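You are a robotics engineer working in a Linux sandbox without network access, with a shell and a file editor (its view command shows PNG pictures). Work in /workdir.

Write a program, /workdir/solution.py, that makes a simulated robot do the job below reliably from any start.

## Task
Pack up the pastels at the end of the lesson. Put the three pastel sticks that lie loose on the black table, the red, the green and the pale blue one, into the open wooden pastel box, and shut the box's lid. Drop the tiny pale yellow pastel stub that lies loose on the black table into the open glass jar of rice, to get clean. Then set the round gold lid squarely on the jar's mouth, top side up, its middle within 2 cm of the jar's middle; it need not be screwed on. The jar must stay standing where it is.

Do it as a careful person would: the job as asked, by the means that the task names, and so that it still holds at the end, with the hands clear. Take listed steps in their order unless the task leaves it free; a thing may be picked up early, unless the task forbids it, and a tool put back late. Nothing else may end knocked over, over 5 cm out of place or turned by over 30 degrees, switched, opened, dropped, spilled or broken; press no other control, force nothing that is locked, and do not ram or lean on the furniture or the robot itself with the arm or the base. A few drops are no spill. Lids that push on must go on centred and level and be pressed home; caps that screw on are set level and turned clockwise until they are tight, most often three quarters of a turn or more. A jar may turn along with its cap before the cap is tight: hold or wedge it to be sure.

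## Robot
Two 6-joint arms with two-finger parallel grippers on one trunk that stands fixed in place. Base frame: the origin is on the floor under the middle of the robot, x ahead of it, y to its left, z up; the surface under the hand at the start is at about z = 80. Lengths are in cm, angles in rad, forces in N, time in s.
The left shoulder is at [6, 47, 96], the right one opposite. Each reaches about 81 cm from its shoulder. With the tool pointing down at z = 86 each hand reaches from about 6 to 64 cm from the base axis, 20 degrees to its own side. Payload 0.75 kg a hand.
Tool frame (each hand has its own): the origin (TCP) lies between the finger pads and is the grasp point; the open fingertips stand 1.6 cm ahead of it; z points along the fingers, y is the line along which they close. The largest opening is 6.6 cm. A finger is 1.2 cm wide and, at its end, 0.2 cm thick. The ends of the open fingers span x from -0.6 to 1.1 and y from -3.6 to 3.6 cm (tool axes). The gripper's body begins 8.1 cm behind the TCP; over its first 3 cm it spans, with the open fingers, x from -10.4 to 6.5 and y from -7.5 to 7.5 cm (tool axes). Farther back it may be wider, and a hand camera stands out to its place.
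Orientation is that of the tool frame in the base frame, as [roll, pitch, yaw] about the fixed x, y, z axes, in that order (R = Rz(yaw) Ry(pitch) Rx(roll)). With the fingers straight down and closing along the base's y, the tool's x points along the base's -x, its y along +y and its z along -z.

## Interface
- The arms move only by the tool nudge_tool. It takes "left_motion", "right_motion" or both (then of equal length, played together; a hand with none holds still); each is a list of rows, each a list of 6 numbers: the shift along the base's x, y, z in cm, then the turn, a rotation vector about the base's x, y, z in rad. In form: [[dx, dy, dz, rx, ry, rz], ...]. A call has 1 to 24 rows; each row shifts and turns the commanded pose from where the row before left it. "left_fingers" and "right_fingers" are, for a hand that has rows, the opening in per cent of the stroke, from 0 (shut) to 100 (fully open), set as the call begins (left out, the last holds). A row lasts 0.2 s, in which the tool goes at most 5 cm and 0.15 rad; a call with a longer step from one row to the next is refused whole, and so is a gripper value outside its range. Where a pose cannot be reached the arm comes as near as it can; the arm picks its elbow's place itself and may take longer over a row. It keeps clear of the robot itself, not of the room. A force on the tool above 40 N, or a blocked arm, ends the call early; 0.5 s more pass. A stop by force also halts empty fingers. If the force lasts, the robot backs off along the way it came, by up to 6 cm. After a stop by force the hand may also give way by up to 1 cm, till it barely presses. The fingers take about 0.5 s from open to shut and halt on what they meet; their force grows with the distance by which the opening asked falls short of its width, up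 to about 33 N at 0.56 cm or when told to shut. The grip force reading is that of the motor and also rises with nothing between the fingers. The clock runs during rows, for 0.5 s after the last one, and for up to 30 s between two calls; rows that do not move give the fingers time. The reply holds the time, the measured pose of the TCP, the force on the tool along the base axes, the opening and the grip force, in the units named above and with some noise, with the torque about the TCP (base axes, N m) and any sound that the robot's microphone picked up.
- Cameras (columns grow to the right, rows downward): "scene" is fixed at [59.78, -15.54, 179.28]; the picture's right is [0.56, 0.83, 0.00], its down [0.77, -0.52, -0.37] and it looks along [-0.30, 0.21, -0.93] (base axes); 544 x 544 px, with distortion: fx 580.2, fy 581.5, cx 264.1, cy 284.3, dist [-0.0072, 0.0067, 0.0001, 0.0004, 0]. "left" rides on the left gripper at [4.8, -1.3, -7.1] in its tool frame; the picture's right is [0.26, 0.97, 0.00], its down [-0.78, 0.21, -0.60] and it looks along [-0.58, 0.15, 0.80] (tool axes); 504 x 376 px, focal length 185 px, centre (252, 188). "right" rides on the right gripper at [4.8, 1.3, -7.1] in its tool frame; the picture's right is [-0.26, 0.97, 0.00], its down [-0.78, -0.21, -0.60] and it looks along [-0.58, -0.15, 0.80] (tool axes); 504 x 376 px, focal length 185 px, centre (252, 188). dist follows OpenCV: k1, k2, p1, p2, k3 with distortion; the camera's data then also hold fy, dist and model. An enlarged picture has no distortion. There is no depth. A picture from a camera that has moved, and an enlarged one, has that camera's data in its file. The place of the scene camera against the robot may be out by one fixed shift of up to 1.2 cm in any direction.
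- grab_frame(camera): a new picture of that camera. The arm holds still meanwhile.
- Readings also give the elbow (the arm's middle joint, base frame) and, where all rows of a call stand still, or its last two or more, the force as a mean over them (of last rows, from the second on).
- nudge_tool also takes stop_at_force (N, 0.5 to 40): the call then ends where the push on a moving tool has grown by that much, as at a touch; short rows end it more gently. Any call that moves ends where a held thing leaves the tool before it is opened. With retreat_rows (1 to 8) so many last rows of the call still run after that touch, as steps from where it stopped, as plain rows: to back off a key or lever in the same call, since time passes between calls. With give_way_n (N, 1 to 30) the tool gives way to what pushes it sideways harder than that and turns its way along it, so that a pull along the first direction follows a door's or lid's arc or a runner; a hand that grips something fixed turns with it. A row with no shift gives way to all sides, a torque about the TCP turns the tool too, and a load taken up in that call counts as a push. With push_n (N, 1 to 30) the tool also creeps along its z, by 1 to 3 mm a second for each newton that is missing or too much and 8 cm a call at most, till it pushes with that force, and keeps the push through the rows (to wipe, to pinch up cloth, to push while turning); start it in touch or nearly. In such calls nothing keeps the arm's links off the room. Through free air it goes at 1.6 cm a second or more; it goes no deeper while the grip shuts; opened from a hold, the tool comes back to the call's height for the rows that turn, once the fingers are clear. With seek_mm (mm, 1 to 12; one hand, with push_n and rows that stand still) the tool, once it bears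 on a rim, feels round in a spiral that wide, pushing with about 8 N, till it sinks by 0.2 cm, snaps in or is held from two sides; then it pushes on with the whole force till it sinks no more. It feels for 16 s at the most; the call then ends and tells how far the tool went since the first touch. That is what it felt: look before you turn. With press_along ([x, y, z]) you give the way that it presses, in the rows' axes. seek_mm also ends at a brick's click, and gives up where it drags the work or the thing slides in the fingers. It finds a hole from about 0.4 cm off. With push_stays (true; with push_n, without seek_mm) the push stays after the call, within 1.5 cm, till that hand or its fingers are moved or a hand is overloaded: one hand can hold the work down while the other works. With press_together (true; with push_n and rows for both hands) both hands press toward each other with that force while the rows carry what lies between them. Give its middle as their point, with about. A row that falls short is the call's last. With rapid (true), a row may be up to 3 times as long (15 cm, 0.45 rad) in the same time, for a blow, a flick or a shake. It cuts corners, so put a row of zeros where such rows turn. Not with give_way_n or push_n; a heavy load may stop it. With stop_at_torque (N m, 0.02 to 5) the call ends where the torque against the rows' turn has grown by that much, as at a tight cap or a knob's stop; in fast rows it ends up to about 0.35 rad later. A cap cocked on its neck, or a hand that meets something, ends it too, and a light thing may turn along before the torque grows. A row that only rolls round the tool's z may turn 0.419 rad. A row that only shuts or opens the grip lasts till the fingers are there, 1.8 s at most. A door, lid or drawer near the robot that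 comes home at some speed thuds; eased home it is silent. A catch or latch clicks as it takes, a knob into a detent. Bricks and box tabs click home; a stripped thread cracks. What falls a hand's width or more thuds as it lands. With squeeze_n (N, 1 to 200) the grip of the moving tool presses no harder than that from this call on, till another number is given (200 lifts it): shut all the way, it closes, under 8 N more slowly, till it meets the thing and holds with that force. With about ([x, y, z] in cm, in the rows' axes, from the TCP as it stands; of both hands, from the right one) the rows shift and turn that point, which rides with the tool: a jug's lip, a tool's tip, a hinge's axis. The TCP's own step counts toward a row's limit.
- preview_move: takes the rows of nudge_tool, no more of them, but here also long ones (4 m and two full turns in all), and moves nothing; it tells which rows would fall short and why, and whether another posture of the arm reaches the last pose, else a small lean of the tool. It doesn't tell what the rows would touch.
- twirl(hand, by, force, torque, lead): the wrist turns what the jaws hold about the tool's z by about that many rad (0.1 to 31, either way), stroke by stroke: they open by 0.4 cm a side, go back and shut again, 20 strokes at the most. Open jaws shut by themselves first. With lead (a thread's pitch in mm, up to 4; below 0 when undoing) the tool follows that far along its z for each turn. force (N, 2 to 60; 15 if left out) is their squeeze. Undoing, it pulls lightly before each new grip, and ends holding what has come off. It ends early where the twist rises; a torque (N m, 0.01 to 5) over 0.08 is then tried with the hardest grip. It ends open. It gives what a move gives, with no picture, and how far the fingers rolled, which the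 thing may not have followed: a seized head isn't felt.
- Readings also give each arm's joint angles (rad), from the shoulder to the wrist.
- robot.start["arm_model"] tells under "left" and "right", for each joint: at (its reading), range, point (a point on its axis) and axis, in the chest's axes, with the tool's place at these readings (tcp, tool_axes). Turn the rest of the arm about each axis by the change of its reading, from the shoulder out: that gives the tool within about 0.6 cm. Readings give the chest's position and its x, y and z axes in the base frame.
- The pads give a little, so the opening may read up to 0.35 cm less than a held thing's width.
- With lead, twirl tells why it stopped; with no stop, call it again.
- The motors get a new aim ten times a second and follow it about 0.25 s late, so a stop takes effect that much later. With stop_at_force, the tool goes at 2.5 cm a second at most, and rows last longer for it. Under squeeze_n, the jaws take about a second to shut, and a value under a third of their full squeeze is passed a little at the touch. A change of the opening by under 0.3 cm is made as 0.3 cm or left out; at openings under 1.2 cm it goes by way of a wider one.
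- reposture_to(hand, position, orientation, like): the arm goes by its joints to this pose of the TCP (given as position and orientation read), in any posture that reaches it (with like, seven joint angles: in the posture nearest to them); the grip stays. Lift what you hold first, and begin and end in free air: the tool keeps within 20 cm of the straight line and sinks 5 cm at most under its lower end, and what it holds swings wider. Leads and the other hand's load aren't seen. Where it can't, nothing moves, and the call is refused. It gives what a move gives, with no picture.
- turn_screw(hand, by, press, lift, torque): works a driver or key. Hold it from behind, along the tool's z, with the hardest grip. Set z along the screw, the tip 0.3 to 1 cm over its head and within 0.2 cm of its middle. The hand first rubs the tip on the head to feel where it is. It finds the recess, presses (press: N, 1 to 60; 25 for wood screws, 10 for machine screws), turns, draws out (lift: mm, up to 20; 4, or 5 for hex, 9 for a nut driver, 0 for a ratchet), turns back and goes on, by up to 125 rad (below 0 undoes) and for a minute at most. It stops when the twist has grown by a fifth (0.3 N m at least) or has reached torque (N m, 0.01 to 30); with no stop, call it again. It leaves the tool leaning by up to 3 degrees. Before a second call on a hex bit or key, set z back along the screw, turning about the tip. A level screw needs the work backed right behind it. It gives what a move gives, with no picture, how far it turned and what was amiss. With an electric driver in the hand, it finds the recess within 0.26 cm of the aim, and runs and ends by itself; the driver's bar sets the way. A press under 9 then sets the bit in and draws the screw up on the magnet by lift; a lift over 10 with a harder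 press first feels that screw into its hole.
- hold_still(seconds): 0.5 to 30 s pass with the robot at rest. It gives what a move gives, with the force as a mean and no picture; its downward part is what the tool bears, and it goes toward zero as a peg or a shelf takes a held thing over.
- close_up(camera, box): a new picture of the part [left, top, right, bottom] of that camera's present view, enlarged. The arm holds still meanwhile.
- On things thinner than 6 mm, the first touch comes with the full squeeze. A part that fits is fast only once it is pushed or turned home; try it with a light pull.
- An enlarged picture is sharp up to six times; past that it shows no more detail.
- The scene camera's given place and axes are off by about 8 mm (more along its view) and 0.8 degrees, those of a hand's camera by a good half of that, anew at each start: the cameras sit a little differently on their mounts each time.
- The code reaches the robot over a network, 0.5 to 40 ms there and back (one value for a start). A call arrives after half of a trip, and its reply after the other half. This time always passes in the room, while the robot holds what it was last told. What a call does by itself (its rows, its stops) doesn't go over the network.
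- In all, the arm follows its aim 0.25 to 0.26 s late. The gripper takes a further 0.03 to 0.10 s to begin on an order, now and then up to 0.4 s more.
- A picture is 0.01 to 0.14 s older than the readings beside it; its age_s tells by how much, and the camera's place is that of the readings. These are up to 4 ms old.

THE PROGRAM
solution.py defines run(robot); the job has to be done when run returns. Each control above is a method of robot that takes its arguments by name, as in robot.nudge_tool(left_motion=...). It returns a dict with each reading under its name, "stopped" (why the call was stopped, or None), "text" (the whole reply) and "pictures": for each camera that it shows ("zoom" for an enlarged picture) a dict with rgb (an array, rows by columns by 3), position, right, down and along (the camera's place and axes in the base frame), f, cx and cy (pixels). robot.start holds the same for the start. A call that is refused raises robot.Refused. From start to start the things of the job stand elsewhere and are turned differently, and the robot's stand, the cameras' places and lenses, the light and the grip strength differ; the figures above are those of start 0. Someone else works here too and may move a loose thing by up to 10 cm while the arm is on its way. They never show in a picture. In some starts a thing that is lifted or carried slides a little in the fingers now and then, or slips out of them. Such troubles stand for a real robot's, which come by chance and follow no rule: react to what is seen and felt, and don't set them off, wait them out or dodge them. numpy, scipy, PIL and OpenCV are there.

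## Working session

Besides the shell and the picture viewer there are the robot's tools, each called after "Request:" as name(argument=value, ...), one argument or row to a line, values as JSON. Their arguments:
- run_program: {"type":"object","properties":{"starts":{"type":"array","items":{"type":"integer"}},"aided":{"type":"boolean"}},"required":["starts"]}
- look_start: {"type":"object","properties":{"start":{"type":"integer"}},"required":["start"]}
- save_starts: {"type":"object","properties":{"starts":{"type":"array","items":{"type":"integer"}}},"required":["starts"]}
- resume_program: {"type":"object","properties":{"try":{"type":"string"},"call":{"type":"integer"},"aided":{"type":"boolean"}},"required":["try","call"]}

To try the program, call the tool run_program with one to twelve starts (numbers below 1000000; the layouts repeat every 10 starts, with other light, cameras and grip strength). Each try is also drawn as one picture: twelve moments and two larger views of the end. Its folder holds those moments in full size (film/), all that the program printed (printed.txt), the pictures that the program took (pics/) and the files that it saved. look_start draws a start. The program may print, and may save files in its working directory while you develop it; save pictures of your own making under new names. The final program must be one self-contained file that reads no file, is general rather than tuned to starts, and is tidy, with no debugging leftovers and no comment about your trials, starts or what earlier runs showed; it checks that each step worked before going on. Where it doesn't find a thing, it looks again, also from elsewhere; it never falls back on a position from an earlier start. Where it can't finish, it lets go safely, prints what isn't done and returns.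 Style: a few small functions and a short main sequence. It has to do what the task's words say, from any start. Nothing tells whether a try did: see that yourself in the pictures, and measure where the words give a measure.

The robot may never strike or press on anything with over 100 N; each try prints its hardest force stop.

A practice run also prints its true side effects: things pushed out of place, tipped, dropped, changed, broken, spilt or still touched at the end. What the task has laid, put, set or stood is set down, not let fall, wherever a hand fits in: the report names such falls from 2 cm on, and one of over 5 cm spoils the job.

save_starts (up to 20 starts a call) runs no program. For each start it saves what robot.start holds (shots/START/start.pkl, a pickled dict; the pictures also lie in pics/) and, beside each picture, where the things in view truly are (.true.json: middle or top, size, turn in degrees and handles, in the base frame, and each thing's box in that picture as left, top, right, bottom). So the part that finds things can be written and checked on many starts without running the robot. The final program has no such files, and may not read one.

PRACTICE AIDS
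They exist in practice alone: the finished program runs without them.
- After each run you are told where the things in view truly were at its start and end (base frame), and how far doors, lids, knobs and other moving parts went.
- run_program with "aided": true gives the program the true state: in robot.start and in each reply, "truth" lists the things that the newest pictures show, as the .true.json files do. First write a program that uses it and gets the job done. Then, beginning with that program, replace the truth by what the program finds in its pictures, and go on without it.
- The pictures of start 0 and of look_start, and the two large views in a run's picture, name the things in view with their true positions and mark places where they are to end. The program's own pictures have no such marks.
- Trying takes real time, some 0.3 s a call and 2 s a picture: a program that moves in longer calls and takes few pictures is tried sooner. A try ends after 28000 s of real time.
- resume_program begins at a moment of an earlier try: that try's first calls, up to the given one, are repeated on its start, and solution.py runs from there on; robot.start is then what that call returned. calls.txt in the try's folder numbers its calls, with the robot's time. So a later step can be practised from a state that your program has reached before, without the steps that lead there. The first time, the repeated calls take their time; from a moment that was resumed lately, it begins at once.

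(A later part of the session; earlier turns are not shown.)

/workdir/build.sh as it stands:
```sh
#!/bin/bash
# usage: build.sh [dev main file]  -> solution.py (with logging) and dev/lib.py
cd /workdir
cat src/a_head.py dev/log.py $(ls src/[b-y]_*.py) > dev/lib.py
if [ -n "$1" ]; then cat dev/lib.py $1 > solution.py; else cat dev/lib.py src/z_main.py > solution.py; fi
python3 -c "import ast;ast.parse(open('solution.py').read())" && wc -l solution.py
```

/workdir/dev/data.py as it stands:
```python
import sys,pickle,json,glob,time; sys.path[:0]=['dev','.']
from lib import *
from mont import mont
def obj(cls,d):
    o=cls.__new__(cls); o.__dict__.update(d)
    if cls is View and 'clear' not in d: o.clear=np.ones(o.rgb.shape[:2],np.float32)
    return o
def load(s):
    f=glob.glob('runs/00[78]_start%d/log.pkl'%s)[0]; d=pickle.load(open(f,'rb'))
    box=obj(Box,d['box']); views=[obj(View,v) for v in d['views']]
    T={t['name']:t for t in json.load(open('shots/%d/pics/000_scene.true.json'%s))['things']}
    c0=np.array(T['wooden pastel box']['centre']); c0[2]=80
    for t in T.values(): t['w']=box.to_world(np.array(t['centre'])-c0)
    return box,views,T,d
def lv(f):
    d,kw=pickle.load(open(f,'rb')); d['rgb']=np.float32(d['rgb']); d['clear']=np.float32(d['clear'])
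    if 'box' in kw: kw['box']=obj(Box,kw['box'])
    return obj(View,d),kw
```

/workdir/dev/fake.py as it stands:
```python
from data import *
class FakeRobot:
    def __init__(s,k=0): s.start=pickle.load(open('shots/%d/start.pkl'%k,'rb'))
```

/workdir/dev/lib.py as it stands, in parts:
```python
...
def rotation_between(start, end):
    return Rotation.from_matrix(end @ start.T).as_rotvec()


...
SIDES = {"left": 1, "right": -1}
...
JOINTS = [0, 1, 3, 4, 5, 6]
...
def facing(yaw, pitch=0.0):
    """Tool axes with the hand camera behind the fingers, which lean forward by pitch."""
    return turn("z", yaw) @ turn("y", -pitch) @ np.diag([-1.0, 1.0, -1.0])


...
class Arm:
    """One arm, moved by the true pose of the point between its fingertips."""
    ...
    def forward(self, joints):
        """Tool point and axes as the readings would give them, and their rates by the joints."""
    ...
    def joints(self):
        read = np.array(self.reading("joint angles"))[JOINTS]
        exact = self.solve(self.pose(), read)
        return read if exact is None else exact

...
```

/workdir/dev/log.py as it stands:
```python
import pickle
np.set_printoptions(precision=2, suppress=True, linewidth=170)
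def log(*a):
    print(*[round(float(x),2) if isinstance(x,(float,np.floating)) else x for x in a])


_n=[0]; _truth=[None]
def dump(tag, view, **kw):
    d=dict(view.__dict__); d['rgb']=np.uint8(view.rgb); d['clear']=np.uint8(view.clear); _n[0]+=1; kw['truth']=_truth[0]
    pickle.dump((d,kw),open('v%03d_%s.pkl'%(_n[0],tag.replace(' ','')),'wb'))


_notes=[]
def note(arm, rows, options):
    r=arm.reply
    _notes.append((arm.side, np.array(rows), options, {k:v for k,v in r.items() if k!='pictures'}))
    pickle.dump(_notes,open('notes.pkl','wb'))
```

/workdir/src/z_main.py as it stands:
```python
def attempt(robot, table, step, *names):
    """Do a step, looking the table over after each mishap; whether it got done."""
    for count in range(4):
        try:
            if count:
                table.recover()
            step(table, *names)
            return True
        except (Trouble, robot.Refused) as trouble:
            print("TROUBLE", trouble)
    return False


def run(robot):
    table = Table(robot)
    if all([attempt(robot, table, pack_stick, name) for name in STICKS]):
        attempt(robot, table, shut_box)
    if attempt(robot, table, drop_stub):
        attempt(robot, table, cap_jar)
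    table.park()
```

Request:
run_program(
  starts=[1,2,3,4,5,6],
  aided=true,
)

```text
start 1: the program ran to its end; ended at 393 s after 357 calls; force stops 0; side effects: none; picture: runs/013_start1/film.png
truly, at the start (base frame, cm): scarlet pastel middle [31.6, 21.7, 80.6], turned -32.0 degrees; wooden pastel box middle [40.0, 2.0, 81.1], turned -90.0 degrees; leaf green pastel middle [47.4, 26.6, 80.6], turned 82.0 degrees; sky blue pastel middle [29.1, 7.9, 80.7], turned 96.0 degrees; pastel box lid middle [51.9, 2.0, 90.5], turned to 104.0 degrees (shut 0.0, open 104.0); butter pastel stub middle [35.7, -24.7, 80.7], turned -166.0 degrees; rice jar middle [38.7, -18.4, 86.4], turned -8.0 degrees; jar lid middle [40.0, -31.0, 80.7], turned -90.0 degrees; white pastel middle [36.0, 12.9, 81.5], turned -1.0 degrees; lemon pastel middle [35.7, 9.4, 81.5], turned 3.0 degrees; rose pastel middle [35.8, -8.9, 81.4], turned 1.0 degrees; crimson pastel middle [36.0, -5.2, 81.4], turned 0.0 degrees; gold pastel middle [36.3, 5.5, 81.4], turned 2.0 degrees; ochre pastel middle [36.0, 2.1, 81.5], turned -1.0 degrees; cobalt pastel middle [43.8, 9.2, 81.4], turned 2.0 degrees; ash grey pastel middle [44.1, -8.9, 81.4], turned 2.0 degrees
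truly, at the end (base frame, cm): wooden pastel box middle [40.0, 2.0, 81.1], turned -90.0 degrees; pastel box lid middle [39.9, 2.0, 83.3], turned to -0.0 degrees (shut 0.0, open 104.0); butter pastel stub middle [38.6, -18.6, 83.2], turned 140.0 degrees; rice jar middle [38.7, -18.4, 86.4], turned -8.0 degrees; jar lid middle [40.0, -31.0, 80.7], turned -90.0 degrees; cream pastel middle [53.8, -47.4, 80.7], turned -52.0 degrees
truly, parts that move: pastel box lid turns from 0 (shut) to 104 (open) degrees: 104 at the start, -0 to 104 on the way, -0 at the end; fixative pump slides from 0 (shut) to 6 (open) mm: -0 at the start, -0 to -0 on the way, -0 at the end
 move [ 34.25 -23.39  86.44] err [-0.24 -0.11 -0.68] [-0.36  0.8  -0.24] [14.5, 3.8, -3.7]
  look right [ 34.22 -23.24  86.03] shift [-1.13  1.43  0.25] turn [ 1.83  0.07 -0.53] area 194
  seen stub [0.04 0.12 0.  ] -158.56 1.71
   move [ 34.28 -23.27  82.64] err [-0.23 -0.19 -0.35] [-0.15  0.46 -0.45] [-13.6, -3.6, 2.2]
   move [ 34.28 -23.27  82.64] err [ 0.03 -0.14 -0.1 ] [-0.09  0.1   0.35] [-2.8, -0.5, -9.7]
   move [ 34.28 -23.27  82.64] err [ 0.02 -0.02  0.08] [0.12 0.03 0.37] [4.5, 0.5, -7.6]
  look right [ 34.29 -23.28  82.72] shift [-1.14  1.44  0.25] turn [ 1.82  0.16 -0.61] area 137
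  seen stub [-0.04  0.06  0.  ] -146.39 2.39
   move [ 34.25 -23.21  81.94] err [ 0.06 -0.02 -0.11] [ 0.13  0.34 -0.44] [-15.3, -5.2, 2.5]
   move [ 34.25 -23.21  80.44] err [-0.07  0.03 -0.08] [0.04 0.26 0.19] [5.7, 0.5, 5.0]
   grip right 0 -> 1.98 10.7
   move [ 34.25 -23.21  83.94] err [-0.14 -0.02 -0.15] [-0.17 -0.05  0.43] [-3.8, -1.2, -9.1]
  travel right t 371.8 [ 38.99 -15.49  96.74] height 96.5 gap 2.0 rows 21
   move [ 38.99 -15.49  96.74] err [0.01 0.07 0.  ] [-0.5   0.06 -0.29] [12.4, 11.3, 1.6]
  look right [ 39.21 -15.59  96.41] shift [-0.92  1.27 -0.08] turn [ 0.91  0.96 -0.29] area 89
  seen jar [ 0.06 -0.12  0.  ] 0.36
   move [ 39.05 -15.62  95.24] err [-0.04  0.01  0.07] [ 0.12 -0.22  0.23] [11.6, 11.5, 1.3]
  look right [ 39.14 -15.57  95.34] shift [-0.79  1.3  -0.04] turn [ 0.61  1.32 -0.62] area 87
  seen jar [0.1 0.2 0. ] 0.39
   move [ 37.55 -16.94  94.24] err [-0.04  0.15  0.2 ] [ 0.67  0.01 -0.13] [12.8, 8.7, 0.6]
   move [ 37.55 -16.94  92.24] err [ 0.04 -0.02 -0.01] [ 0.11 -0.15  0.32] [1.9, 3.4, 7.6]
   grip right 2.6 -> 2.6 0.1
   move [ 37.61 -16.96  97.25] err [ 0.03 -0.09 -0.06] [ 0.11 -0.44 -0.4 ] [0.4, -2.0, -10.8]
  travel right t 385.1 [ 39.15 -15.41  96.74] height 84.5 gap 3.65 rows 4
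   move [ 39.15 -15.41  96.74] err [ 0.03  0.04 -0.02] [-0.01 -0.02  0.09] [-10.6, -10.1, -4.6]
  look right [ 39.47 -15.22  96.76] shift [-0.5   1.46  0.  ] turn [ 0.16  2.24 -0.67] area 88
  seen jar [0.19 0.11 0.  ] 0.33
   move [ 39.34 -15.31  95.24] err [0.07 0.04 0.14] [-0.17  0.14  0.04] [3.0, 1.1, 7.0]
  look right [ 39.6  -15.21  95.4 ] shift [-0.31  1.52  0.02] turn [-0.15  2.83 -0.89] area 93
  seen jar [0.25 0.1  0.  ] 0.37
INRICE False 0.56
TROUBLE the stub does not show in the rice
  travel right t 388.4 [ 24. -42. 109.] height 84.5 gap 2.32 rows 13
   move [ 24. -42. 109.] err [ 0.18 -0.11  0.43] [ 0.06 -0.37 -0.4 ] [0.2, 1.8, 4.2]

start 2: the program crashed; ended at 255 s after 216 calls; force stops 0; side effects: none; picture: runs/013_start2/film.png
truly, at the start (base frame, cm): scarlet pastel middle [38.9, 37.1, 80.6], turned 19.0 degrees; wooden pastel box middle [45.0, 12.0, 81.1], turned -90.0 degrees; leaf green pastel middle [48.6, 41.0, 80.6], turned -49.0 degrees; sky blue pastel middle [31.4, 23.0, 80.7], turned 89.0 degrees; pastel box lid middle [56.9, 12.0, 90.5], turned to 104.0 degrees (shut 0.0, open 104.0); butter pastel stub middle [50.8, -15.1, 80.7], turned -82.0 degrees; rice jar middle [43.1, -7.7, 86.4], turned -90.0 degrees; jar lid middle [45.0, -21.0, 80.7], turned -90.0 degrees; rose pastel middle [40.8, 1.1, 81.4], turned 1.0 degrees; crimson pastel middle [41.0, 4.8, 81.4], turned 0.0 degrees; lemon pastel middle [40.7, 19.4, 81.5], turned 3.0 degrees; white pastel middle [41.0, 22.9, 81.5], turned -1.0 degrees; gold pastel middle [41.3, 15.5, 81.4], turned 2.0 degrees; ochre pastel middle [41.0, 12.1, 81.5], turned -1.0 degrees; ash grey pastel middle [49.1, 1.1, 81.4], turned 2.0 degrees; umber pastel middle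 [49.1, 4.6, 81.5], turned 3.0 degrees
truly, at the end (base frame, cm): wooden pastel box middle [44.9, 12.0, 81.1], turned -90.0 degrees; pastel box lid middle [44.8, 12.0, 83.3], turned to -0.0 degrees (shut 0.0, open 104.0); butter pastel stub middle [42.9, -7.9, 83.3], turned 120.0 degrees; rice jar middle [43.1, -7.7, 86.4], turned -90.0 degrees; jar lid middle [45.0, -21.0, 80.7], turned -90.0 degrees; oak moulding sample middle [58.0, -9.5, 80.5], turned 108.0 degrees; graphite stick middle [57.1, -14.1, 80.3], turned 122.0 degrees; walnut moulding sample middle [62.6, -9.9, 80.5], turned 108.0 degrees; pencil middle [64.0, 4.5, 80.4], turned 3.0 degrees; blending stump middle [62.5, 7.1, 80.5], turned -6.0 degrees; sanding block middle [67.2, -10.4, 81.0], turned -89.0 degrees; fixative pump middle [72.0, 12.5, 99.6], slid to -0.0 (shut 0.0, open 0.6); fixative bottle middle [72.0, 12.5, 89.0], turned -90.0 degrees; olive sketchbook middle [76.3, -6.0, 80.4], turned -88.0 degrees; cream pastel middle [58.8, -37.4, 80.7], turned -52.0 degrees
truly, parts that move: pastel box lid turns from 0 (shut) to 104 (open) degrees: 104 at the start, -0 to 104 on the way, -0 at the end; fixative pump slides from 0 (shut) to 6 (open) mm: -0 at the start, -0 to -0 on the way, -0 at the end
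-0.12] turn [-0.37  3.95  3.4 ] area 256
  seen jar [0.14 0.06 0.  ] 0.25
   move [43.42 -7.3  95.08] err [-0.24  0.04 -0.11] [ 0.09  0.4  -0.02] [18.9, 29.7, 5.8]
  look right [43.19 -7.29 94.96] shift [ 2.01 -2.23 -0.13] turn [-0.3   3.87  3.3 ] area 240
  seen jar [-0.08 -0.05  0.  ] 0.23
   move [45.15 -9.22 94.08] err [-0.18 -0.02 -0.03] [ 0.25  0.13 -0.19] [17.2, 26.9, 4.8]
   move [45.15 -9.22 92.08] err [-0.21 -0.34 -0.31] [-0.51  0.07  0.34] [8.6, 13.3, 3.5]
   grip right 2.1 -> 2.08 0.0
   move [45.05 -9.62 96.67] err [-0.05  0.01  0.2 ] [ 0.16 -0.08  0.1 ] [-15.8, -22.3, -8.3]
  travel right t 217.0 [ 46.96 -11.1   96.58] height 84.5 gap 2.98 rows 23
   move [ 46.96 -11.1   96.58] err [-0.02  0.08 -1.83] [-1.55  1.58 -0.26] [24.4, 19.9, 4.7]
  look right [ 46.99 -10.7   95.22] shift [ 2.06 -1.92  0.34] turn [1.08 1.99 4.18] area 257
  seen jar [-0.03  0.06  0.  ] 0.28
TROUBLE the right arm cannot reach [43.3 -7.3 95.1]
  travel right t 229.9 [ 24. -42. 109.] height 84.5 gap 8.58 rows 24
   move [ 24. -42. 109.] err [ 0.03 -0.05 -0.02] [-0.11  0.02  0.06] [9.0, 2.2, 7.0]
box [68.6  -0.22 80.  ] -30.14 cam [ 58.67  -2.43 180.83] 0.97 0.08
found red stick None None None
found green stick None None None
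found blue stick None None None
found stub None None None
found lid [ -0.08 -33.09   1.5 ] 0.0 0.1
found jar [ -1.95 -19.67  11.35] 0.0 0.37
  travel right t 236.5 [43.27 -7.28 96.45] height 84.5 gap 3.65 rows 25
   move [43.27 -7.28 96.45] err [ 0.09  0.06 -1.97] [-1.83  1.08  0.19] [22.7, 26.8, 5.6]
  look right [43.25 -7.42 94.22] shift [ 1.96 -2.12  0.08] turn [0.76 3.4  3.77] area 214
  seen jar [-0.01 -0.03  0.  ] 0.35
TROUBLE the right arm cannot reach [47.1 -7.4 95. ]
TROUBLE the right arm has no clear way to [ 24. -42. 109.]
TROUBLE the right arm has no clear way to [ 24. -42. 109.]
Traceback (most recent call last):
  File "solution.py", line 1117, in run
    table.park()
    ~~~~~~~~~~^^
  File "solution.py", line 861, in park
    self.busy.travel(self.busy.rest, self.obstacles())
    ~~~~~~~~~~~~~~~~^^^^^^^^^^^^^^^^^^^^^^^^^^^^^^^^^^
  File "solution.py", line 553, in travel
    raise Trouble(f"the {self.side} arm has no clear way to {goal.tip.round(1)}")
<run_path>.Trouble: the right arm has no clear way to [ 24. -42. 109.]

start 3: the program ran to its end; ended at 252 s after 245 calls; force stops 0; side effects: none; picture: runs/013_start3/film.png
truly, at the start (base frame, cm): scarlet pastel middle [36.3, 29.7, 80.6], turned -8.0 degrees; wooden pastel box middle [40.0, 12.0, 81.1], turned -90.0 degrees; leaf green pastel middle [38.1, 41.7, 80.6], turned -157.0 degrees; sky blue pastel middle [26.8, 13.7, 80.7], turned 53.0 degrees; pastel box lid middle [51.9, 12.0, 90.5], turned to 104.0 degrees (shut 0.0, open 104.0); butter pastel stub middle [27.3, -28.2, 80.7], turned -123.0 degrees; rice jar middle [33.2, -7.2, 86.4], turned -100.0 degrees; jar lid middle [40.0, -21.0, 80.7], turned -90.0 degrees; lemon pastel middle [35.7, 19.4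, 81.5], turned 3.0 degrees; gold pastel middle [36.3, 15.5, 81.4], turned 2.0 degrees; ochre pastel middle [36.0, 12.1, 81.5], turned -1.0 degrees; white pastel middle [36.0, 22.9, 81.5], turned -1.0 degrees; rose pastel middle [35.8, 1.1, 81.4], turned 1.0 degrees; crimson pastel middle [36.0, 4.8, 81.4], turned 0.0 degrees; cobalt pastel middle [43.8, 19.2, 81.4], turned 2.0 degrees; turquoise pastel middle [44.1, 15.6, 81.4], turned -2.0 degrees
truly, at the end (base frame, cm): wooden pastel box middle [40.0, 12.0, 81.1], turned -90.0 degrees; pastel box lid middle [39.9, 12.0, 83.3], turned to -0.0 degrees (shut 0.0, open 104.0); butter pastel stub middle [33.4, -7.5, 83.2], turned -99.0 degrees; rice jar middle [33.2, -7.1, 86.4], turned -100.0 degrees; jar lid middle [33.2, -7.1, 92.7], turned -65.0 degrees; cream pastel middle [53.8, -37.4, 80.7], turned -52.0 degrees
truly, parts that move: pastel box lid turns from 0 (shut) to 104 (open) degrees: 104 at the start, -0 to 104 on the way, -0 at the end; fixative pump slides from 0 (shut) to 6 (open) mm: -0 at the start, -0 to -0 on the way, -0 at the end
-0.23] [-1.8, -1.6, -7.5]
  look right [ 40.21 -19.81  82.45] shift [ 0.37  0.92 -0.22] turn [-2.97 -0.74  0.68] area 255
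  seen lid [0.01 0.   0.  ] 0.0 0.12
   move [ 40.19 -19.77  81.9 ] err [ 0.11 -0.    0.2 ] [ 0.05 -0.42 -0.2 ] [4.3, 3.4, 6.7]
   move [ 40.19 -19.77  81.9 ] err [-0.08  0.04 -0.14] [0.11 0.18 0.29] [0.6, 0.4, 5.2]
   move [ 40.19 -19.77  80.4 ] err [ 0.    0.01 -0.04] [ 0.03 -0.15 -0.1 ] [2.3, 1.7, 5.0]
   grip right 0 -> 6.03 13.5
   move [ 40.19 -19.77  83.9 ] err [ 0.1   0.11 -0.1 ] [0.04 0.06 0.01] [-3.3, -2.5, -10.3]
  travel right t 226.5 [34.8  -3.69 96.7 ] height 93.5 gap 2.22 rows 13
   move [34.8  -3.69 96.7 ] err [ 0.15  0.23 -0.86] [-0.73  0.77  0.31] [14.3, 20.2, 5.9]
  look right [35.15 -3.45 95.89] shift [ 0.57  0.94 -0.17] turn [-3.02 -1.51 -0.77] area 190
  seen jar [0.03 0.06 0.  ] 0.53
   move [34.83 -3.64 95.2 ] err [-0.08 -0.09 -0.46] [-0.36  0.36  0.07] [16.1, 23.5, 5.3]
   move [34.83 -3.64 95.2 ] err [-0.12 -0.11 -0.34] [-0.29  0.25  0.08] [-1.1, -2.3, -8.2]
  look right [34.68 -3.78 94.85] shift [ 0.54  0.9  -0.18] turn [-2.89 -1.67 -0.6 ] area 179
  seen jar [-0.05 -0.03  0.  ] 0.53
   move [33.28 -5.92 94.1 ] err [-0.01  0.1   0.23] [ 0.18 -0.21  0.26] [13.4, 19.4, 3.8]
   move [33.28 -5.92 94.1 ] err [-0.14 -0.23 -0.19] [-0.23  0.39 -0.12] [6.6, 10.2, 6.2]
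   move [33.28 -5.92 94.1 ] err [-0.08 -0.25 -0.21] [-0.2   0.23  0.  ] [-9.1, -15.0, -5.2]
   move [33.28 -5.92 94.1 ] err [ 0.07 -0.09  0.05] [ 0.04 -0.13  0.03] [-10.2, -15.7, -5.2]
   move [33.28 -5.92 94.1 ] err [0.03 0.04 0.16] [ 0.18 -0.23  0.03] [-11.4, -17.1, -3.8]
   move [33.28 -5.92 93.6 ] err [-0.12  0.07  0.05] [ 0.39 -0.03 -0.08] [4.2, 5.4, 7.2]
   move [33.28 -5.92 93.6 ] err [-0.13  0.01 -0.26] [-0.04  0.27  0.12] [-13.3, -18.7, -5.5]
   move [33.28 -5.92 93.6 ] err [0.07 0.05 0.09] [-0.03 -0.22  0.25] [-4.3, -5.8, -8.4]
   move [33.28 -5.92 93.6 ] err [ 0.02  0.01 -0.04] [-0.02 -0.23 -0.09] [14.4, 19.3, 3.1]
   move [33.28 -5.92 93.  ] err [-0.1   0.01  0.15] [ 0.14  0.01 -0.03] [5.4, 7.0, 8.4]
   move [33.28 -5.92 92.5 ] err [-0.07  0.01  0.06] [-0.2   0.23 -0.05] [2.5, 5.2, 9.3]
   move [33.28 -5.92 91.9 ] err [0.05 0.11 0.38] [ 0.44 -0.26 -0.01] [7.7, 13.4, 18.3]
   grip right 7.03 -> 6.59 0.0
   move [33.28 -6.02 96.78] err [ 0.25  0.23 -0.21] [-0.21  0.22  0.27] [-2.0, -1.8, -9.9]
  travel right t 246.4 [ 24. -42. 109.] height 84.5 gap 3.76 rows 19
   move [ 24. -42. 109.] err [-0.15  0.   -0.08] [-0.16  1.14 -0.32] [0.1, 1.7, 8.8]

start 4: the program ran to its end; ended at 262 s after 246 calls; force stops 0; side effects: none; picture: runs/013_start4/film.png
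truly, at the start (base frame, cm): scarlet pastel middle [41.3, 23.9, 80.6], turned -30.0 degrees; wooden pastel box middle [40.0, -3.0, 81.1], turned -90.0 degrees; leaf green pastel middle [47.9, 18.7, 80.6], turned 6.0 degrees; sky blue pastel middle [24.6, 11.5, 80.7], turned -34.0 degrees; pastel box lid middle [51.9, -3.0, 90.5], turned to 104.0 degrees (shut 0.0, open 104.0); butter pastel stub middle [30.3, -34.1, 80.7], turned -72.0 degrees; rice jar middle [41.9, -25.3, 86.4], turned 161.0 degrees; jar lid middle [40.0, -36.0, 80.7], turned -90.0 degrees; white pastel middle [36.0, 7.9, 81.5], turned -1.0 degrees; lemon pastel middle [35.7, 4.4, 81.5], turned 3.0 degrees; gold pastel middle [36.3, 0.5, 81.4], turned 2.0 degrees; ochre pastel middle [36.0, -2.9, 81.5], turned -1.0 degrees; cobalt pastel middle [43.8, 4.2, 81.4], turned 2.0 degrees; rose pastel middle [35.8, -13.9, 81.4], turned 1.0 degrees; turquoise pastel middle [44.1, 0.6, 81.4], turned -2.0 degrees; crimson pastel middle [36.0, -10.2, 81.4], turned 0.0 degrees
truly, at the end (base frame, cm): wooden pastel box middle [39.8, -2.8, 81.1], turned -90.0 degrees; pastel box lid middle [39.8, -2.8, 83.3], turned to -0.0 degrees (shut 0.0, open 104.0); rice jar middle [41.7, -25.5, 86.4], turned 161.0 degrees; jar lid middle [41.7, -25.5, 92.7], turned -89.0 degrees; cream pastel middle [53.8, -52.4, 80.7], turned -52.0 degrees; graphite stick middle [52.1, -29.1, 80.3], turned 122.0 degrees; oak moulding sample middle [53.0, -24.5, 80.5], turned 108.0 degrees
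truly, parts that move: pastel box lid turns from 0 (shut) to 104 (open) degrees: 104 at the start, -0 to 104 on the way, -0 at the end; fixative pump slides from 0 (shut) to 6 (open) mm: -0 at the start, -0 to -0 on the way, -0 at the end
   grip right 6.6 -> 6.57 0.1
  travel right t 229.7 [ 38.96 -34.55  86.4 ] height 95.0 gap 2.0 rows 12
   move [ 38.96 -34.55  86.4 ] err [-0.39 -0.2  -0.38] [-0.22  0.68  0.01] [-10.2, -4.2, 0.7]
  look right [ 37.05 -35.45  85.99] shift [-1.03  1.59 -0.1 ] turn [ 1.89  0.37 -2.61] area 299
  seen lid [-0.03 -0.04  0.  ] 0.0 0.13
   move [ 38.93 -34.59  82.6 ] err [ 0.02 -0.08 -0.16] [ 0.07 -0.26 -0.03] [-12.8, -5.1, 0.5]
  look right [ 38.9  -34.72  82.4 ] shift [-1.08  1.52 -0.14] turn [ 2.02  0.36 -2.75] area 245
  seen lid [-0.   -0.06  0.  ] 0.0 0.14
   move [ 38.93 -34.65  81.9 ] err [-0.   -0.05 -0.03] [-0.19  0.3  -0.09] [-10.9, -4.5, 2.6]
   move [ 38.93 -34.65  80.4 ] err [ 0.1  -0.    0.04] [-0.05  0.18 -0.04] [3.4, 0.2, 6.6]
   grip right 0 -> 6.03 12.6
   move [ 38.93 -34.65  83.9 ] err [ 0.14  0.08 -0.01] [-0.23 -0.2   0.07] [-1.8, -1.1, -9.8]
  travel right t 240.3 [ 44.41 -21.98  96.7 ] height 93.5 gap 1.82 rows 13
   move [ 44.41 -21.98  96.7 ] err [ 0.24  0.22 -0.46] [-0.32  0.29 -0.02] [17.2, 9.8, 3.5]
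  look right [ 44.87 -21.76  95.77] shift [-0.86  1.52 -0.61] turn [ 1.86  1.02 -1.17] area 106
  seen jar [-0.85 -0.47  0.  ] 0.37
   move [ 43.55 -22.44  95.2 ] err [-0.04 -0.01  0.03] [-0.01  0.25 -0.1 ] [17.5, 9.8, 3.3]
  look right [ 43.4  -22.31  95.91] shift [-0.96  1.66  0.07] turn [ 2.15  1.36 -1.46] area 100
  seen jar [-0.18  0.03  0.  ] 0.41
   move [ 41.11 -23.9   94.1 ] err [-0.07  0.02  0.14] [-0.13 -0.04  0.01] [15.8, 9.1, 1.5]
   move [ 41.11 -23.9   94.1 ] err [-0.12  0.09 -0.04] [ 0.23 -0.07 -0.  ] [3.9, 4.2, 5.4]
   move [ 41.11 -23.9   94.1 ] err [-0.11 -0.01 -0.16] [0.08 0.17 0.01] [-14.2, -8.6, -4.4]
   move [ 41.11 -23.9   94.1 ] err [ 0.06 -0.   -0.05] [-0.02 -0.1   0.  ] [-13.8, -8.2, -4.3]
   move [ 41.11 -23.9   93.6 ] err [-0.03 -0.09  0.03] [-0.13 -0.04  0.06] [3.3, 1.9, 6.4]
   move [ 41.11 -23.9   93.6 ] err [-0.03 -0.04 -0.08] [-0.05  0.15  0.07] [-12.1, -8.3, -2.4]
   move [ 41.11 -23.9   93.  ] err [-0.05 -0.07 -0.02] [-0.08 -0.01  0.06] [3.1, 2.0, 5.9]
   move [ 41.11 -23.9   92.5 ] err [-0.06 -0.09  0.  ] [-0.08 -0.01  0.06] [1.2, -0.1, 8.8]
   move [ 41.11 -23.9   91.9 ] err [0.07 0.05 0.57] [ 0.1  -0.49 -0.25] [6.3, 3.1, 14.4]
   grip right 7.01 -> 6.61 0.1
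   move [ 41.09 -23.93  96.62] err [ 0.08  0.18 -0.05] [0.13 0.22 0.  ] [-1.3, -0.2, -8.9]
  travel right t 256.6 [ 24. -42. 109.] height 84.5 gap 3.77 rows 16
   move [ 24. -42. 109.] err [-0.08 -0.05 -0.08] [-0.45  0.77 -0.28] [-0.6, 0.8, 7.2]

start 5: the program ran to its end; ended at 266 s after 263 calls; force stops 0; side effects: none; picture: runs/013_start5/film.png
truly, at the start (base frame, cm): scarlet pastel middle [31.4, 26.1, 80.6], turned 164.0 degrees; wooden pastel box middle [40.0, 7.0, 81.1], turned -90.0 degrees; leaf green pastel middle [42.2, 38.2, 80.6], turned -51.0 degrees; sky blue pastel middle [24.3, 19.3, 80.7], turned -63.0 degrees; pastel box lid middle [51.9, 7.0, 90.5], turned to 104.0 degrees (shut 0.0, open 104.0); butter pastel stub middle [37.0, -10.6, 80.7], turned -66.0 degrees; rice jar middle [40.2, -17.6, 86.4], turned 82.0 degrees; jar lid middle [40.0, -26.0, 80.7], turned -90.0 degrees; rose pastel middle [35.8, -3.9, 81.4], turned 1.0 degrees; crimson pastel middle [36.0, -0.2, 81.4], turned 0.0 degrees; lemon pastel middle [35.7, 14.4, 81.5], turned 3.0 degrees; gold pastel middle [36.3, 10.5, 81.4], turned 2.0 degrees; ash grey pastel middle [44.1, -3.9, 81.4], turned 2.0 degrees; ochre pastel middle [36.0, 7.1, 81.5], turned -1.0 degrees; white pastel middle [36.0, 17.9, 81.5], turned -1.0 degrees; umber pastel middle [44.1, -0.4, 81.5], turned 3.0 degrees
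truly, at the end (base frame, cm): scarlet pastel middle [35.9, 3.4, 81.4], turned 180.0 degrees; wooden pastel box middle [40.0, 7.1, 81.1], turned -90.0 degrees; leaf green pastel middle [42.2, 38.2, 80.6], turned -51.0 degrees; sky blue pastel middle [24.3, 19.3, 80.7], turned -63.0 degrees; pastel box lid middle [51.8, 7.0, 90.5], turned to 104.0 degrees (shut 0.0, open 104.0); butter pastel stub middle [39.9, -18.1, 83.2], turned 42.0 degrees; rice jar middle [40.3, -17.7, 86.4], turned 82.0 degrees; jar lid middle [40.3, -17.7, 92.7], turned -141.0 degrees; white pastel middle [36.0, 18.0, 81.5], turned -2.0 degrees; lemon pastel middle [35.7, 14.5, 81.5], turned 3.0 degrees; cream pastel middle [53.8, -42.4, 80.7], turned -52.0 degrees; gold pastel middle [36.2, 10.6, 81.4], turned 2.0 degrees; cobalt pastel middle [43.8, 14.3, 81.4], turned 2.0 degrees
truly, parts that move: pastel box lid turns from 0 (shut) to 104 (open) degrees: 104 at the start, 104 to 104 on the way, 104 at the end
18 -26.65  82.81] err [-0.06  0.01  0.08] [-0.02 -0.04 -0.06] [3.5, -0.2, 6.0]
  look right [ 42.13 -26.69  82.86] shift [ 2.25 -0.54 -0.09] turn [-0.02 -0.42 -5.31] area 134
  seen lid [-0.04 -0.03  0.  ] 0.0 0.12
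   move [ 42.15 -26.68  82.11] err [-0.08 -0.05 -0.1 ] [-0.23 -0.08 -0.06] [2.7, 0.6, 5.6]
   move [ 42.15 -26.68  80.61] err [-0.24 -0.02 -0.16] [-0.06  0.49  0.2 ] [0.7, 0.3, 5.7]
   move [ 42.15 -26.68  80.61] err [-0.01  0.02 -0.2 ] [ 0.17 -0.08 -0.17] [0.7, -0.4, -9.4]
   grip right 0 -> 5.98 12.9
   move [ 42.15 -26.68  84.11] err [ 0.21 -0.02 -0.35] [ 0.17 -0.13 -0.08] [-1.5, 0.6, -10.9]
  travel right t 241.2 [ 44.36 -16.7   96.91] height 96.5 gap 2.0 rows 17
   move [ 44.36 -16.7   96.91] err [0.33 0.36 0.03] [-0.22 -0.32  0.15] [11.6, 9.6, 2.5]
  look right [ 44.81 -15.77  97.38] shift [2.37 0.02 0.35] turn [ 1.51  0.47 -4.41] area 124
  seen jar [0.16 0.07 0.  ] 0.31
   move [ 44.52 -16.63  95.41] err [ 0.04 -0.03  0.05] [0.16 0.23 0.09] [12.6, 10.7, 0.8]
  look right [ 44.62 -16.51  95.41] shift [2.43 0.17 0.3 ] turn [ 1.05  0.78 -4.51] area 104
  seen jar [0.02 0.18 0.  ] 0.47
   move [ 42.62 -17.97  94.31] err [-0.11 -0.   -0.01] [-0.05 -0.07 -0.16] [12.2, 10.8, -0.8]
   move [ 42.62 -17.97  94.31] err [-0.11 -0.   -0.03] [-0.01 -0.11 -0.16] [-6.3, -6.4, -0.1]
   move [ 42.62 -17.97  94.31] err [-0.04 -0.04 -0.02] [-0.05 -0.16  0.33] [-11.4, -8.5, -1.7]
   move [ 42.62 -17.97  93.81] err [ 0.06 -0.08  0.12] [ 0.05 -0.36 -0.16] [2.1, 1.3, 6.1]
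   move [ 42.62 -17.97  93.81] err [ 0.05  0.08 -0.18] [ 0.16  0.25 -0.22] [-10.5, -9.0, -3.0]
   move [ 42.62 -17.97  93.81] err [-0.08 -0.   -0.26] [-0.13  0.52  0.28] [11.3, 10.3, -0.1]
   move [ 42.62 -17.97  93.81] err [-0.08 -0.02 -0.18] [-0.1   0.32  0.23] [8.8, 7.6, -4.5]
   move [ 42.62 -17.97  93.81] err [-0.03 -0.11 -0.12] [-0.55 -0.03 -0.27] [4.8, 4.1, -5.8]
   move [ 42.62 -17.97  93.81] err [0.03 0.15 0.19] [ 0.1  -0.18  0.26] [0.2, 1.4, -7.6]
   move [ 42.62 -17.97  93.21] err [0.18 0.15 0.42] [ 0.59 -0.95 -0.21] [2.5, 3.3, 9.4]
   move [ 42.62 -17.97  92.71] err [ 0.09 -0.06  0.28] [ 0.5   0.16 -0.24] [2.7, 2.7, 11.4]
   move [ 42.62 -17.97  92.11] err [0.24 0.01 0.72] [ 0.64 -0.92 -0.13] [3.9, 2.1, 17.4]
   grip right 6.98 -> 6.6 0.0
   move [ 42.55 -18.15  96.78] err [ 0.07  0.11 -0.22] [-0.34  0.25 -0.1 ] [1.8, 0.6, -10.2]
  travel right t 261.0 [ 24. -42. 109.] height 84.5 gap 3.52 rows 14
   move [ 24. -42. 109.] err [-0.14 -0.15 -0.04] [-0.1   0.33 -0.12] [8.7, 5.2, 7.5]

start 6: the program crashed; ended at 245 s after 224 calls; force stops 1, the hardest at 47 N; side effects: none; picture: runs/013_start6/film.png
truly, at the start (base frame, cm): scarlet pastel middle [36.6, 33.2, 80.6], turned -171.0 degrees; wooden pastel box middle [45.0, 7.0, 81.1], turned -90.0 degrees; leaf green pastel middle [45.9, 25.8, 80.6], turned -51.0 degrees; sky blue pastel middle [29.9, 17.3, 80.7], turned -37.0 degrees; pastel box lid middle [56.9, 7.0, 90.5], turned to 104.0 degrees (shut 0.0, open 104.0); butter pastel stub middle [33.6, -22.6, 80.7], turned -75.0 degrees; rice jar middle [46.9, -13.6, 86.4], turned 15.0 degrees; jar lid middle [45.0, -26.0, 80.7], turned -90.0 degrees; lemon pastel middle [40.7, 14.4, 81.5], turned 3.0 degrees; gold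 pastel middle [41.3, 10.5, 81.4], turned 2.0 degrees; ochre pastel middle [41.1, 7.1, 81.5], turned -1.0 degrees; white pastel middle [41.0, 17.9, 81.5], turned -1.0 degrees; rose pastel middle [40.8, -3.9, 81.4], turned 1.0 degrees; crimson pastel middle [41.0, -0.2, 81.4], turned 0.0 degrees; turquoise pastel middle [49.1, 10.6, 81.4], turned -2.0 degrees; cobalt pastel middle [48.8, 14.2, 81.4], turned 2.0 degrees
truly, at the end (base frame, cm): wooden pastel box middle [45.1, 6.3, 81.1], turned -89.0 degrees; pastel box lid middle [45.0, 6.3, 83.3], turned to -0.0 degrees (shut 0.0, open 104.0); butter pastel stub middle [47.1, -13.7, 83.3], turned -161.0 degrees; rice jar middle [46.9, -13.6, 86.4], turned 15.0 degrees; jar lid middle [45.0, -26.0, 80.7], turned -90.0 degrees; oak moulding sample middle [58.0, -14.5, 80.5], turned 108.0 degrees; graphite stick middle [57.1, -19.1, 80.3], turned 122.0 degrees; walnut moulding sample middle [62.6, -14.9, 80.5], turned 108.0 degrees; sanding block middle [67.2, -15.4, 81.0], turned -89.0 degrees; pencil middle [64.0, -0.5, 80.4], turned 3.0 degrees; blending stump middle [62.5, 2.1, 80.5], turned -6.0 degrees; fixative pump middle [72.0, 7.5, 99.6], slid to -0.0 (shut 0.0, open 0.6); fixative bottle middle [72.0, 7.5, 89.0], turned -90.0 degrees; olive sketchbook middle [76.3, -11.1, 80.4], turned -89.0 degrees; cream pastel middle [58.8, -42.4, 80.7], turned -52.0 degrees; sunset painting middle [68.1, -40.2, 80.8], turned -63.0 degrees
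truly, parts that move: pastel box lid turns from 0 (shut) to 104 (open) degrees: 104 at the start, -0 to 104 on the way, -0 at the end; fixative pump slides from 0 (shut) to 6 (open) mm: -0 at the start, -0 to -0 on the way, -0 at the end
[-0.41 -2.03 -0.01] turn [ 0.72 -0.05 -0.41] area 146
  seen stub [0.01 0.01 0.  ] 98.4 0.29
   move [ 33.26 -24.99  81.65] err [-0.06 -0.06 -0.13] [-0.43  0.27  0.29] [1.3, 1.5, 7.2]
   move [ 33.26 -24.99  80.15] err [-0.21  0.08 -0.09] [-0.2   0.3   0.06] [3.5, 3.9, 16.1]
   move [ 33.26 -24.99  80.15] err [-0.22  0.09 -0.1 ] [-0.07  0.21  0.06] [7.6, 8.9, -0.5]
   move [ 33.26 -24.99  80.15] err [ 0.2  -0.14 -0.04] [ 0.03 -0.12  0.12] [-1.9, -0.8, -5.6]
   grip right 0 -> 1.4 9.8
   move [ 33.26 -24.99  83.65] err [-0.01 -0.08 -0.47] [-0.02  0.28 -0.34] [0.8, -0.7, -9.9]
  travel right t 226.1 [ 48.84 -14.37  96.45] height 92.0 gap 2.55 rows 26
   move [ 48.84 -14.37  96.45] err [-0.12 -0.34 -2.6 ] [-2.08  2.35 -0.32] [4.3, 4.4, -3.9]
  look right [ 48.07 -15.04  92.88] shift [-1.06 -2.37 -0.98] turn [-0.69 -1.22  0.57] area 143
  seen jar [-0.49 -0.47  0.  ] 0.49
   move [ 48.36 -14.84  94.95] err [ 0.1 -0.  -0.5] [-0.62  0.47 -0.23] [3.0, 2.2, -6.7]
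   move [ 48.36 -14.84  94.95] err [0.09 0.05 0.06] [ 0.18 -0.22 -0.21] [11.5, 8.3, -2.9]
  look right [ 48.55 -14.4   95.15] shift [-0.97 -1.99 -0.85] turn [-1.1  -1.66  0.53] area 160
  seen jar [-0.15  0.49  0.  ] 0.45
   move [ 46.06 -15.98  93.95] err [0.05 0.07 0.68] [ 0.66 -0.32 -0.2 ] [24.8, 19.0, 4.7]
   move [ 46.06 -15.98  93.95] err [-0.07 -0.08 -0.02] [ 0.39 -0.15  0.13] [9.5, 7.6, 5.8]
   move [ 46.06 -15.98  91.95] err [-0.1  -0.22  0.57] [ 0.09 -0.24  0.07] [3.2, 2.3, 6.2]
   grip right 2.1 -> 2.09 0.0
   move [ 45.98 -16.21  97.33] err [-0.08  0.13 -0.02] [-0.15  0.1   0.05] [-21.6, -17.6, -8.8]
TROUBLE the right arm has no clear way to [ 48.2 -14.3  96.4]
TROUBLE the right arm has no clear way to [ 24. -42. 109.]
TROUBLE the right arm has no clear way to [ 24. -42. 109.]
TROUBLE the right arm has no clear way to [ 24. -42. 109.]
Traceback (most recent call last):
  File "solution.py", line 1117, in run
    table.park()
    ~~~~~~~~~~^^
  File "solution.py", line 861, in park
    self.busy.travel(self.busy.rest, self.obstacles())
    ~~~~~~~~~~~~~~~~^^^^^^^^^^^^^^^^^^^^^^^^^^^^^^^^^^
  File "solution.py", line 553, in travel
    raise Trouble(f"the {self.side} arm has no clear way to {goal.tip.round(1)}")
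<run_path>.Trouble: the right arm has no clear way to [ 24. -42. 109.]
```

```bash
cd /workdir; for s in 1 2 3 4 5 6; do echo "== $s"; grep -E "TROUBLE|TEXT|plan|AJAR|INRICE|LOOKS|slots|calibrate" runs/013_start$s/printed.txt | cut -c1-200; done
```

```text
== 1
slots {'red stick': (-1, -1), 'green stick': (1, 0), 'blue stick': (1, 3)}
plan red stick left 327.46 15 3.2 cost 2.04 6
calibrate left [0.29 0.14 0.  ] 0.67
LOOKS (np.False_, array([ 1.04, -0.23], dtype=float32)) 8.64
plan green stick left 261.07 25 3.2 cost 1.0 12
LOOKS (np.False_, array([-0.48, -0.75], dtype=float32)) 12.37
plan blue stick left 277.22 25 2.3 cost 7.85 4
TROUBLE the blue stick is not where it was seen
plan blue stick left 277.04 25 2.3 cost 8.6 3
LOOKS (np.False_, array([-0.16,  0.02], dtype=float32)) 9.04
AJAR -0.21
plan stub right 102.68 35 3.8 cost 9.36 18
calibrate right [0.62 0.01 0.31] 0.57
plan stub right 35.36 25 3.2 cost 10.43 8
plan stub right 102.93 35 3.8 cost 9.32 17
plan stub right 42.76 25 3.2 cost 10.08 3
TROUBLE the stub does not keep its place
plan stub right 102.0 35 3.8 cost 9.32 18
plan stub right -53.21 -25 2.9 cost 17.36 5
plan stub right 100.83 35 3.8 cost 9.31 18
plan stub right 44.69 25 3.2 cost 9.53 3
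TROUBLE the stub does not keep its place
plan stub right 102.21 35 3.8 cost 9.32 18
plan stub right 35.66 25 3.2 cost 10.43 7
plan stub right 103.0 35 3.8 cost 9.33 18
plan stub right 39.44 25 3.2 cost 10.33 4
TROUBLE the stub does not keep its place
plan stub right 101.39 35 3.8 cost 9.32 18
INRICE False 0.56
TROUBLE the stub does not show in the rice
== 2
slots {'red stick': (-1, -1), 'green stick': (1, 0), 'blue stick': (1, 3)}
plan red stick left 20.9 25 3.2 cost 0.73 18
calibrate left [-0.89  0.47  0.11] 0.7
LOOKS (np.False_, array([ 0.6, -0.3], dtype=float32)) 5.86
plan green stick left 311.33 25 3.2 cost 0.64 12
LOOKS (np.False_, array([-0.22, -1.28], dtype=float32)) 7.43
plan blue stick left 271.15 25 3.2 cost 0.92 12
LOOKS (np.False_, array([-0.02, -0.05], dtype=float32)) 2.43
AJAR -0.17
plan stub right 276.91 -15 3.2 cost 2.98 27
calibrate right [-0.33 -0.05  0.62] 0.53
TROUBLE the right arm cannot reach [43.3 -7.3 95.1]
TROUBLE the right arm cannot reach [47.1 -7.4 95. ]
TROUBLE the right arm has no clear way to [ 24. -42. 109.]
TROUBLE the right arm has no clear way to [ 24. -42. 109.]
== 3
slots {'red stick': (-1, -1), 'green stick': (1, 0), 'blue stick': (1, 3)}
plan red stick left 351.62 25 3.2 cost 0.42 18
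calibrate left [ 0.01 -0.21  0.85] 0.66
LOOKS (np.False_, array([ 0.96, -0.27], dtype=float32)) 11.42
plan green stick left 23.4 25 3.2 cost 0.81 12
LOOKS (np.False_, array([-0.25, -1.13], dtype=float32)) 8.74
plan blue stick left 53.33 25 3.2 cost 1.67 12
LOOKS (np.False_, array([-0.08, -0.06], dtype=float32)) 5.77
AJAR -0.22
plan stub right 54.29 0 3.2 cost 0.01 57
calibrate right [ 0.87  0.35 -0.58] 0.62
INRICE True 0.08
plan lid right 30.0 0 6.6 cost 0.0 123
== 4
slots {'red stick': (-1, -1), 'green stick': (1, 0), 'blue stick': (1, 3)}
plan red stick left 329.37 25 3.2 cost 0.0 6
calibrate left [ 0.55 -0.21 -0.73] 0.62
LOOKS (np.False_, array([ 1.06, -0.27], dtype=float32)) 7.07
plan green stick left 4.54 25 3.2 cost 0.36 9
TROUBLE the left arm has no clear way to [43.3 -1.6 84.6]
LOOKS (np.False_, array([-0.43, -0.84], dtype=float32)) 10.37
plan blue stick left 325.17 25 3.2 cost 0.39 12
LOOKS (np.False_, array([-0.28,  0.14], dtype=float32)) 7.23
AJAR -0.2
plan stub right 99.04 0 3.2 cost 0.4 69
calibrate right [-0.1   0.13  0.36] 0.51
INRICE True 0.06
plan lid right 30.0 0 6.6 cost 0.01 73
== 5
slots {'red stick': (-1, -1), 'green stick': (1, 0), 'blue stick': (1, 3)}
plan red stick left 342.63 25 3.2 cost 0.38 18
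calibrate left [-0.52  0.64  0.84] 0.65
LOOKS (np.False_, array([ 1.07, -0.22], dtype=float32)) 13.0
plan green stick left 307.1 25 3.2 cost 0.62 12
TROUBLE the left camera's picture does not match the table
plan green stick left 307.21 25 3.2 cost 0.62 12
TROUBLE the left camera's picture does not match the table
plan green stick left 307.17 25 3.2 cost 0.62 12
TROUBLE the left camera's picture does not match the table
plan green stick left 307.23 25 3.2 cost 0.62 12
TROUBLE the left camera's picture does not match the table
plan blue stick left 295.46 25 3.2 cost 0.01 3
TROUBLE the left arm cannot reach [27.3 18.3 80.4]
TROUBLE no hand can get at the blue stick
TROUBLE no hand can get at the blue stick
TROUBLE no hand can get at the blue stick
plan stub right 290.24 25 3.2 cost 6.77 12
calibrate right [ 0.18 -0.06 -0.33] 0.59
INRICE False 0.48
TROUBLE the stub does not show in the rice
INRICE True 0.04
plan lid right 90.0 25 6.6 cost 3.92 38
== 6
slots {'red stick': (-1, -1), 'green stick': (1, 0), 'blue stick': (1, 3)}
plan red stick left 8.67 25 3.2 cost 0.71 18
calibrate left [-0.38  0.14  0.44] 0.7
LOOKS (np.False_, array([ 1.15, -0.32], dtype=float32)) 11.22
plan green stick left 307.99 25 3.2 cost 0.29 9
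LOOKS (np.False_, array([-0.25, -1.1 ], dtype=float32)) 7.75
plan blue stick left 321.38 25 3.2 cost 0.09 3
LOOKS (np.False_, array([-0.04, -0.18], dtype=float32)) 5.32
   TEXT 164.2 stopped in row 7 (left hand): the force on the tool passed its limit at 47 N (the readings are from after the stop); the commanded pose is now the measured one [39.02  9.51 85.14] []
TROUBLE the left arm was stopped: stopped in row 7 (left hand): the force on the tool passed its limit at 47 N (the readings are from after the stop); the commanded pose is now the measured one
AJAR -0.11
plan stub right 97.37 0 3.2 cost 0.31 72
calibrate right [0.17 0.13 0.24] 0.5
TROUBLE the right arm has no clear way to [ 48.2 -14.3  96.4]
TROUBLE the right arm has no clear way to [ 24. -42. 109.]
TROUBLE the right arm has no clear way to [ 24. -42. 109.]
TROUBLE the right arm has no clear way to [ 24. -42. 109.]
```

```bash
cd /workdir && python3 - <<'EOF'
s=open('dev/log.py').read()
s=s.replace("for x in a])","for x in a], file=_lf, flush=True)").replace("def log(","_lf=open('log.txt' if __name__!='lib' else '/dev/null','w')\ndef log(")
open('dev/log.py','w').write(s)
s=open('src/z_main.py').read()
s=s.replace('''            print("TROUBLE", trouble)''','''            print(trouble)
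            log("TROUBLE", trouble)''')
open('src/z_main.py','w').write(s)
EOF
./build.sh
cat > dev/t8.py <<'EOF'
from fake import *
def table_of(run,s):
    N=pickle.load(open(run+'/notes.pkl','rb')); r=FakeRobot(s); out=[]
    for side in SIDES:
        arm=Arm(r,side); arm.limits=arm.limits*0+[-9,9]; q0=arm.joints(); qc=q0.copy()
        # tilt out by the shoulder
        best=min(np.arange(-0.03,0.03,0.0002),key=lambda d:np.linalg.norm(arm.forward(q0+[0,d,0,0,0,0])[1][:2,2]))
        qc[1]+=best
        p,a,_=arm.forward(qc); last=q0
        print(s,side,'init',round(best,4),p, np.degrees(rotation_between(facing(0),a)))
        for sd,rows,opt,rep in N:
            if sd!=side: continue
            if rep['stopped']: break
            for row in rows:
                p=p+row[:3]; a=Rotation.from_rotvec(row[3:]).as_matrix()@a
            q=np.array(rep[side+'_joint angles'])[JOINTS]; arm.reply=rep; q=arm.joints(); qc=q.copy()
            for _ in range(20):
                at,ax,J=arm.forward(qc); qc=qc+np.linalg.lstsq(J,np.r_[p-at,rotation_between(ax,a)],rcond=None)[0]*0.7
            pt,ax,J=arm.forward(q)
            out.append(dict(s=s,side=side,t=rep['time'],q=q,lag=qc-q,dq=q-last,J=J,n=len(rows),F=np.array(rep[side+'_wrist_force']),M=np.array(rep[side+'_moment']),r=np.linalg.norm((pt-arm.chest-arm.model['point'][0])[:2]),z=pt[2],ax=ax,elbow=np.array(rep[side+'_elbow']),pt=pt))
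            last=q
    return out
if __name__=='__main__':
    D=table_of('runs/012_start0',0)
    for s in range(1,7): D+=table_of('runs/013_start%d'%s,s)
    pickle.dump(D,open('dev/lag.pkl','wb')); print(len(D))
    a=Arm(FakeRobot(0),'left'); print(a.model)
EOF
python3 dev/t8.py
```

```text
1119 solution.py
0 left init -0.0116 [ 27.79   8.2  111.93] [ 0.03 -0.04 -0.09]
0 right init -0.0116 [ 26.48 -11.85 111.88] [-0.03 -0.05  0.04]
1 left init -0.0116 [ 26.34  12.22 111.86] [ 0.03 -0.05  0.03]
1 right init -0.0134 [ 26.56 -11.73 111.91] [-0.06 -0.1   0.02]
2 left init -0.011 [ 28.47  21.15 114.8 ] [ 0.02 -0.01 -0.09]
2 right init -0.0116 [ 28.41  -5.66 111.86] [-0.02 -0.03  0.09]
3 left init -0.011 [ 30.89  17.23 111.84] [ 0.01 -0.   -0.09]
3 right init -0.0144 [ 28.65  -4.48 111.96] [0.01 0.01 0.09]
4 left init -0.0136 [ 27.63   8.55 111.97] [-0.07  0.13 -0.1 ]
4 right init -0.011 [ 30.19 -18.43 115.32] [-0.01 -0.01 -0.03]
5 left init -0.009 [ 26.07  12.81 114.49] [ 0.05 -0.09  0.03]
5 right init -0.0126 [ 27.28  -9.75 111.96] [0.02 0.04 0.09]
6 left init -0.0134 [ 26.94  10.79 111.95] [ 0.06 -0.1  -0.09]
6 right init -0.01 [ 27.16 -10.13 111.89] [0.   0.   0.04]
1025
{'at': [1.05907, 0.37402, 0.0, 0.87022, -0.00017, 1.91009, 1.05715], 'range': [[-3.05433, 3.05433], [-1.81514, 1.22173], [0.0, 0.0], [0.03491, 3.10669], [-3.05433, 3.05433], [-1.8326, 2.19911], [-3.05433, 3.05433]], 'point': [[6.0, 47.0, -4.81], [6.0, 47.0, 0.0], [6.0, 47.0, 0.0], [14.08, 32.61, 25.75], [23.36, 16.09, 32.16], [28.0, 7.83, 35.37], [27.93, 7.95, 24.89]], 'axis': [[0.0, 0.0, -1.0], [0.8719, 0.4897, 0.0], [0.0, 0.0, 0.0], [0.8719, 0.4897, 0.0], [-0.4638, 0.8259, -0.3207], [0.8719, 0.4897, 0.0002], [0.0061, -0.0112, 0.9999]], 'slides': [False, False, False, False, False, False, False], 'tcp':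 [27.88, 8.06, 15.4], 'tool_axes': [[-1.0, 0.001, 0.0053], [0.001, 0.9999, 0.0112], [-0.0053, 0.0112, -0.9999]]}
```

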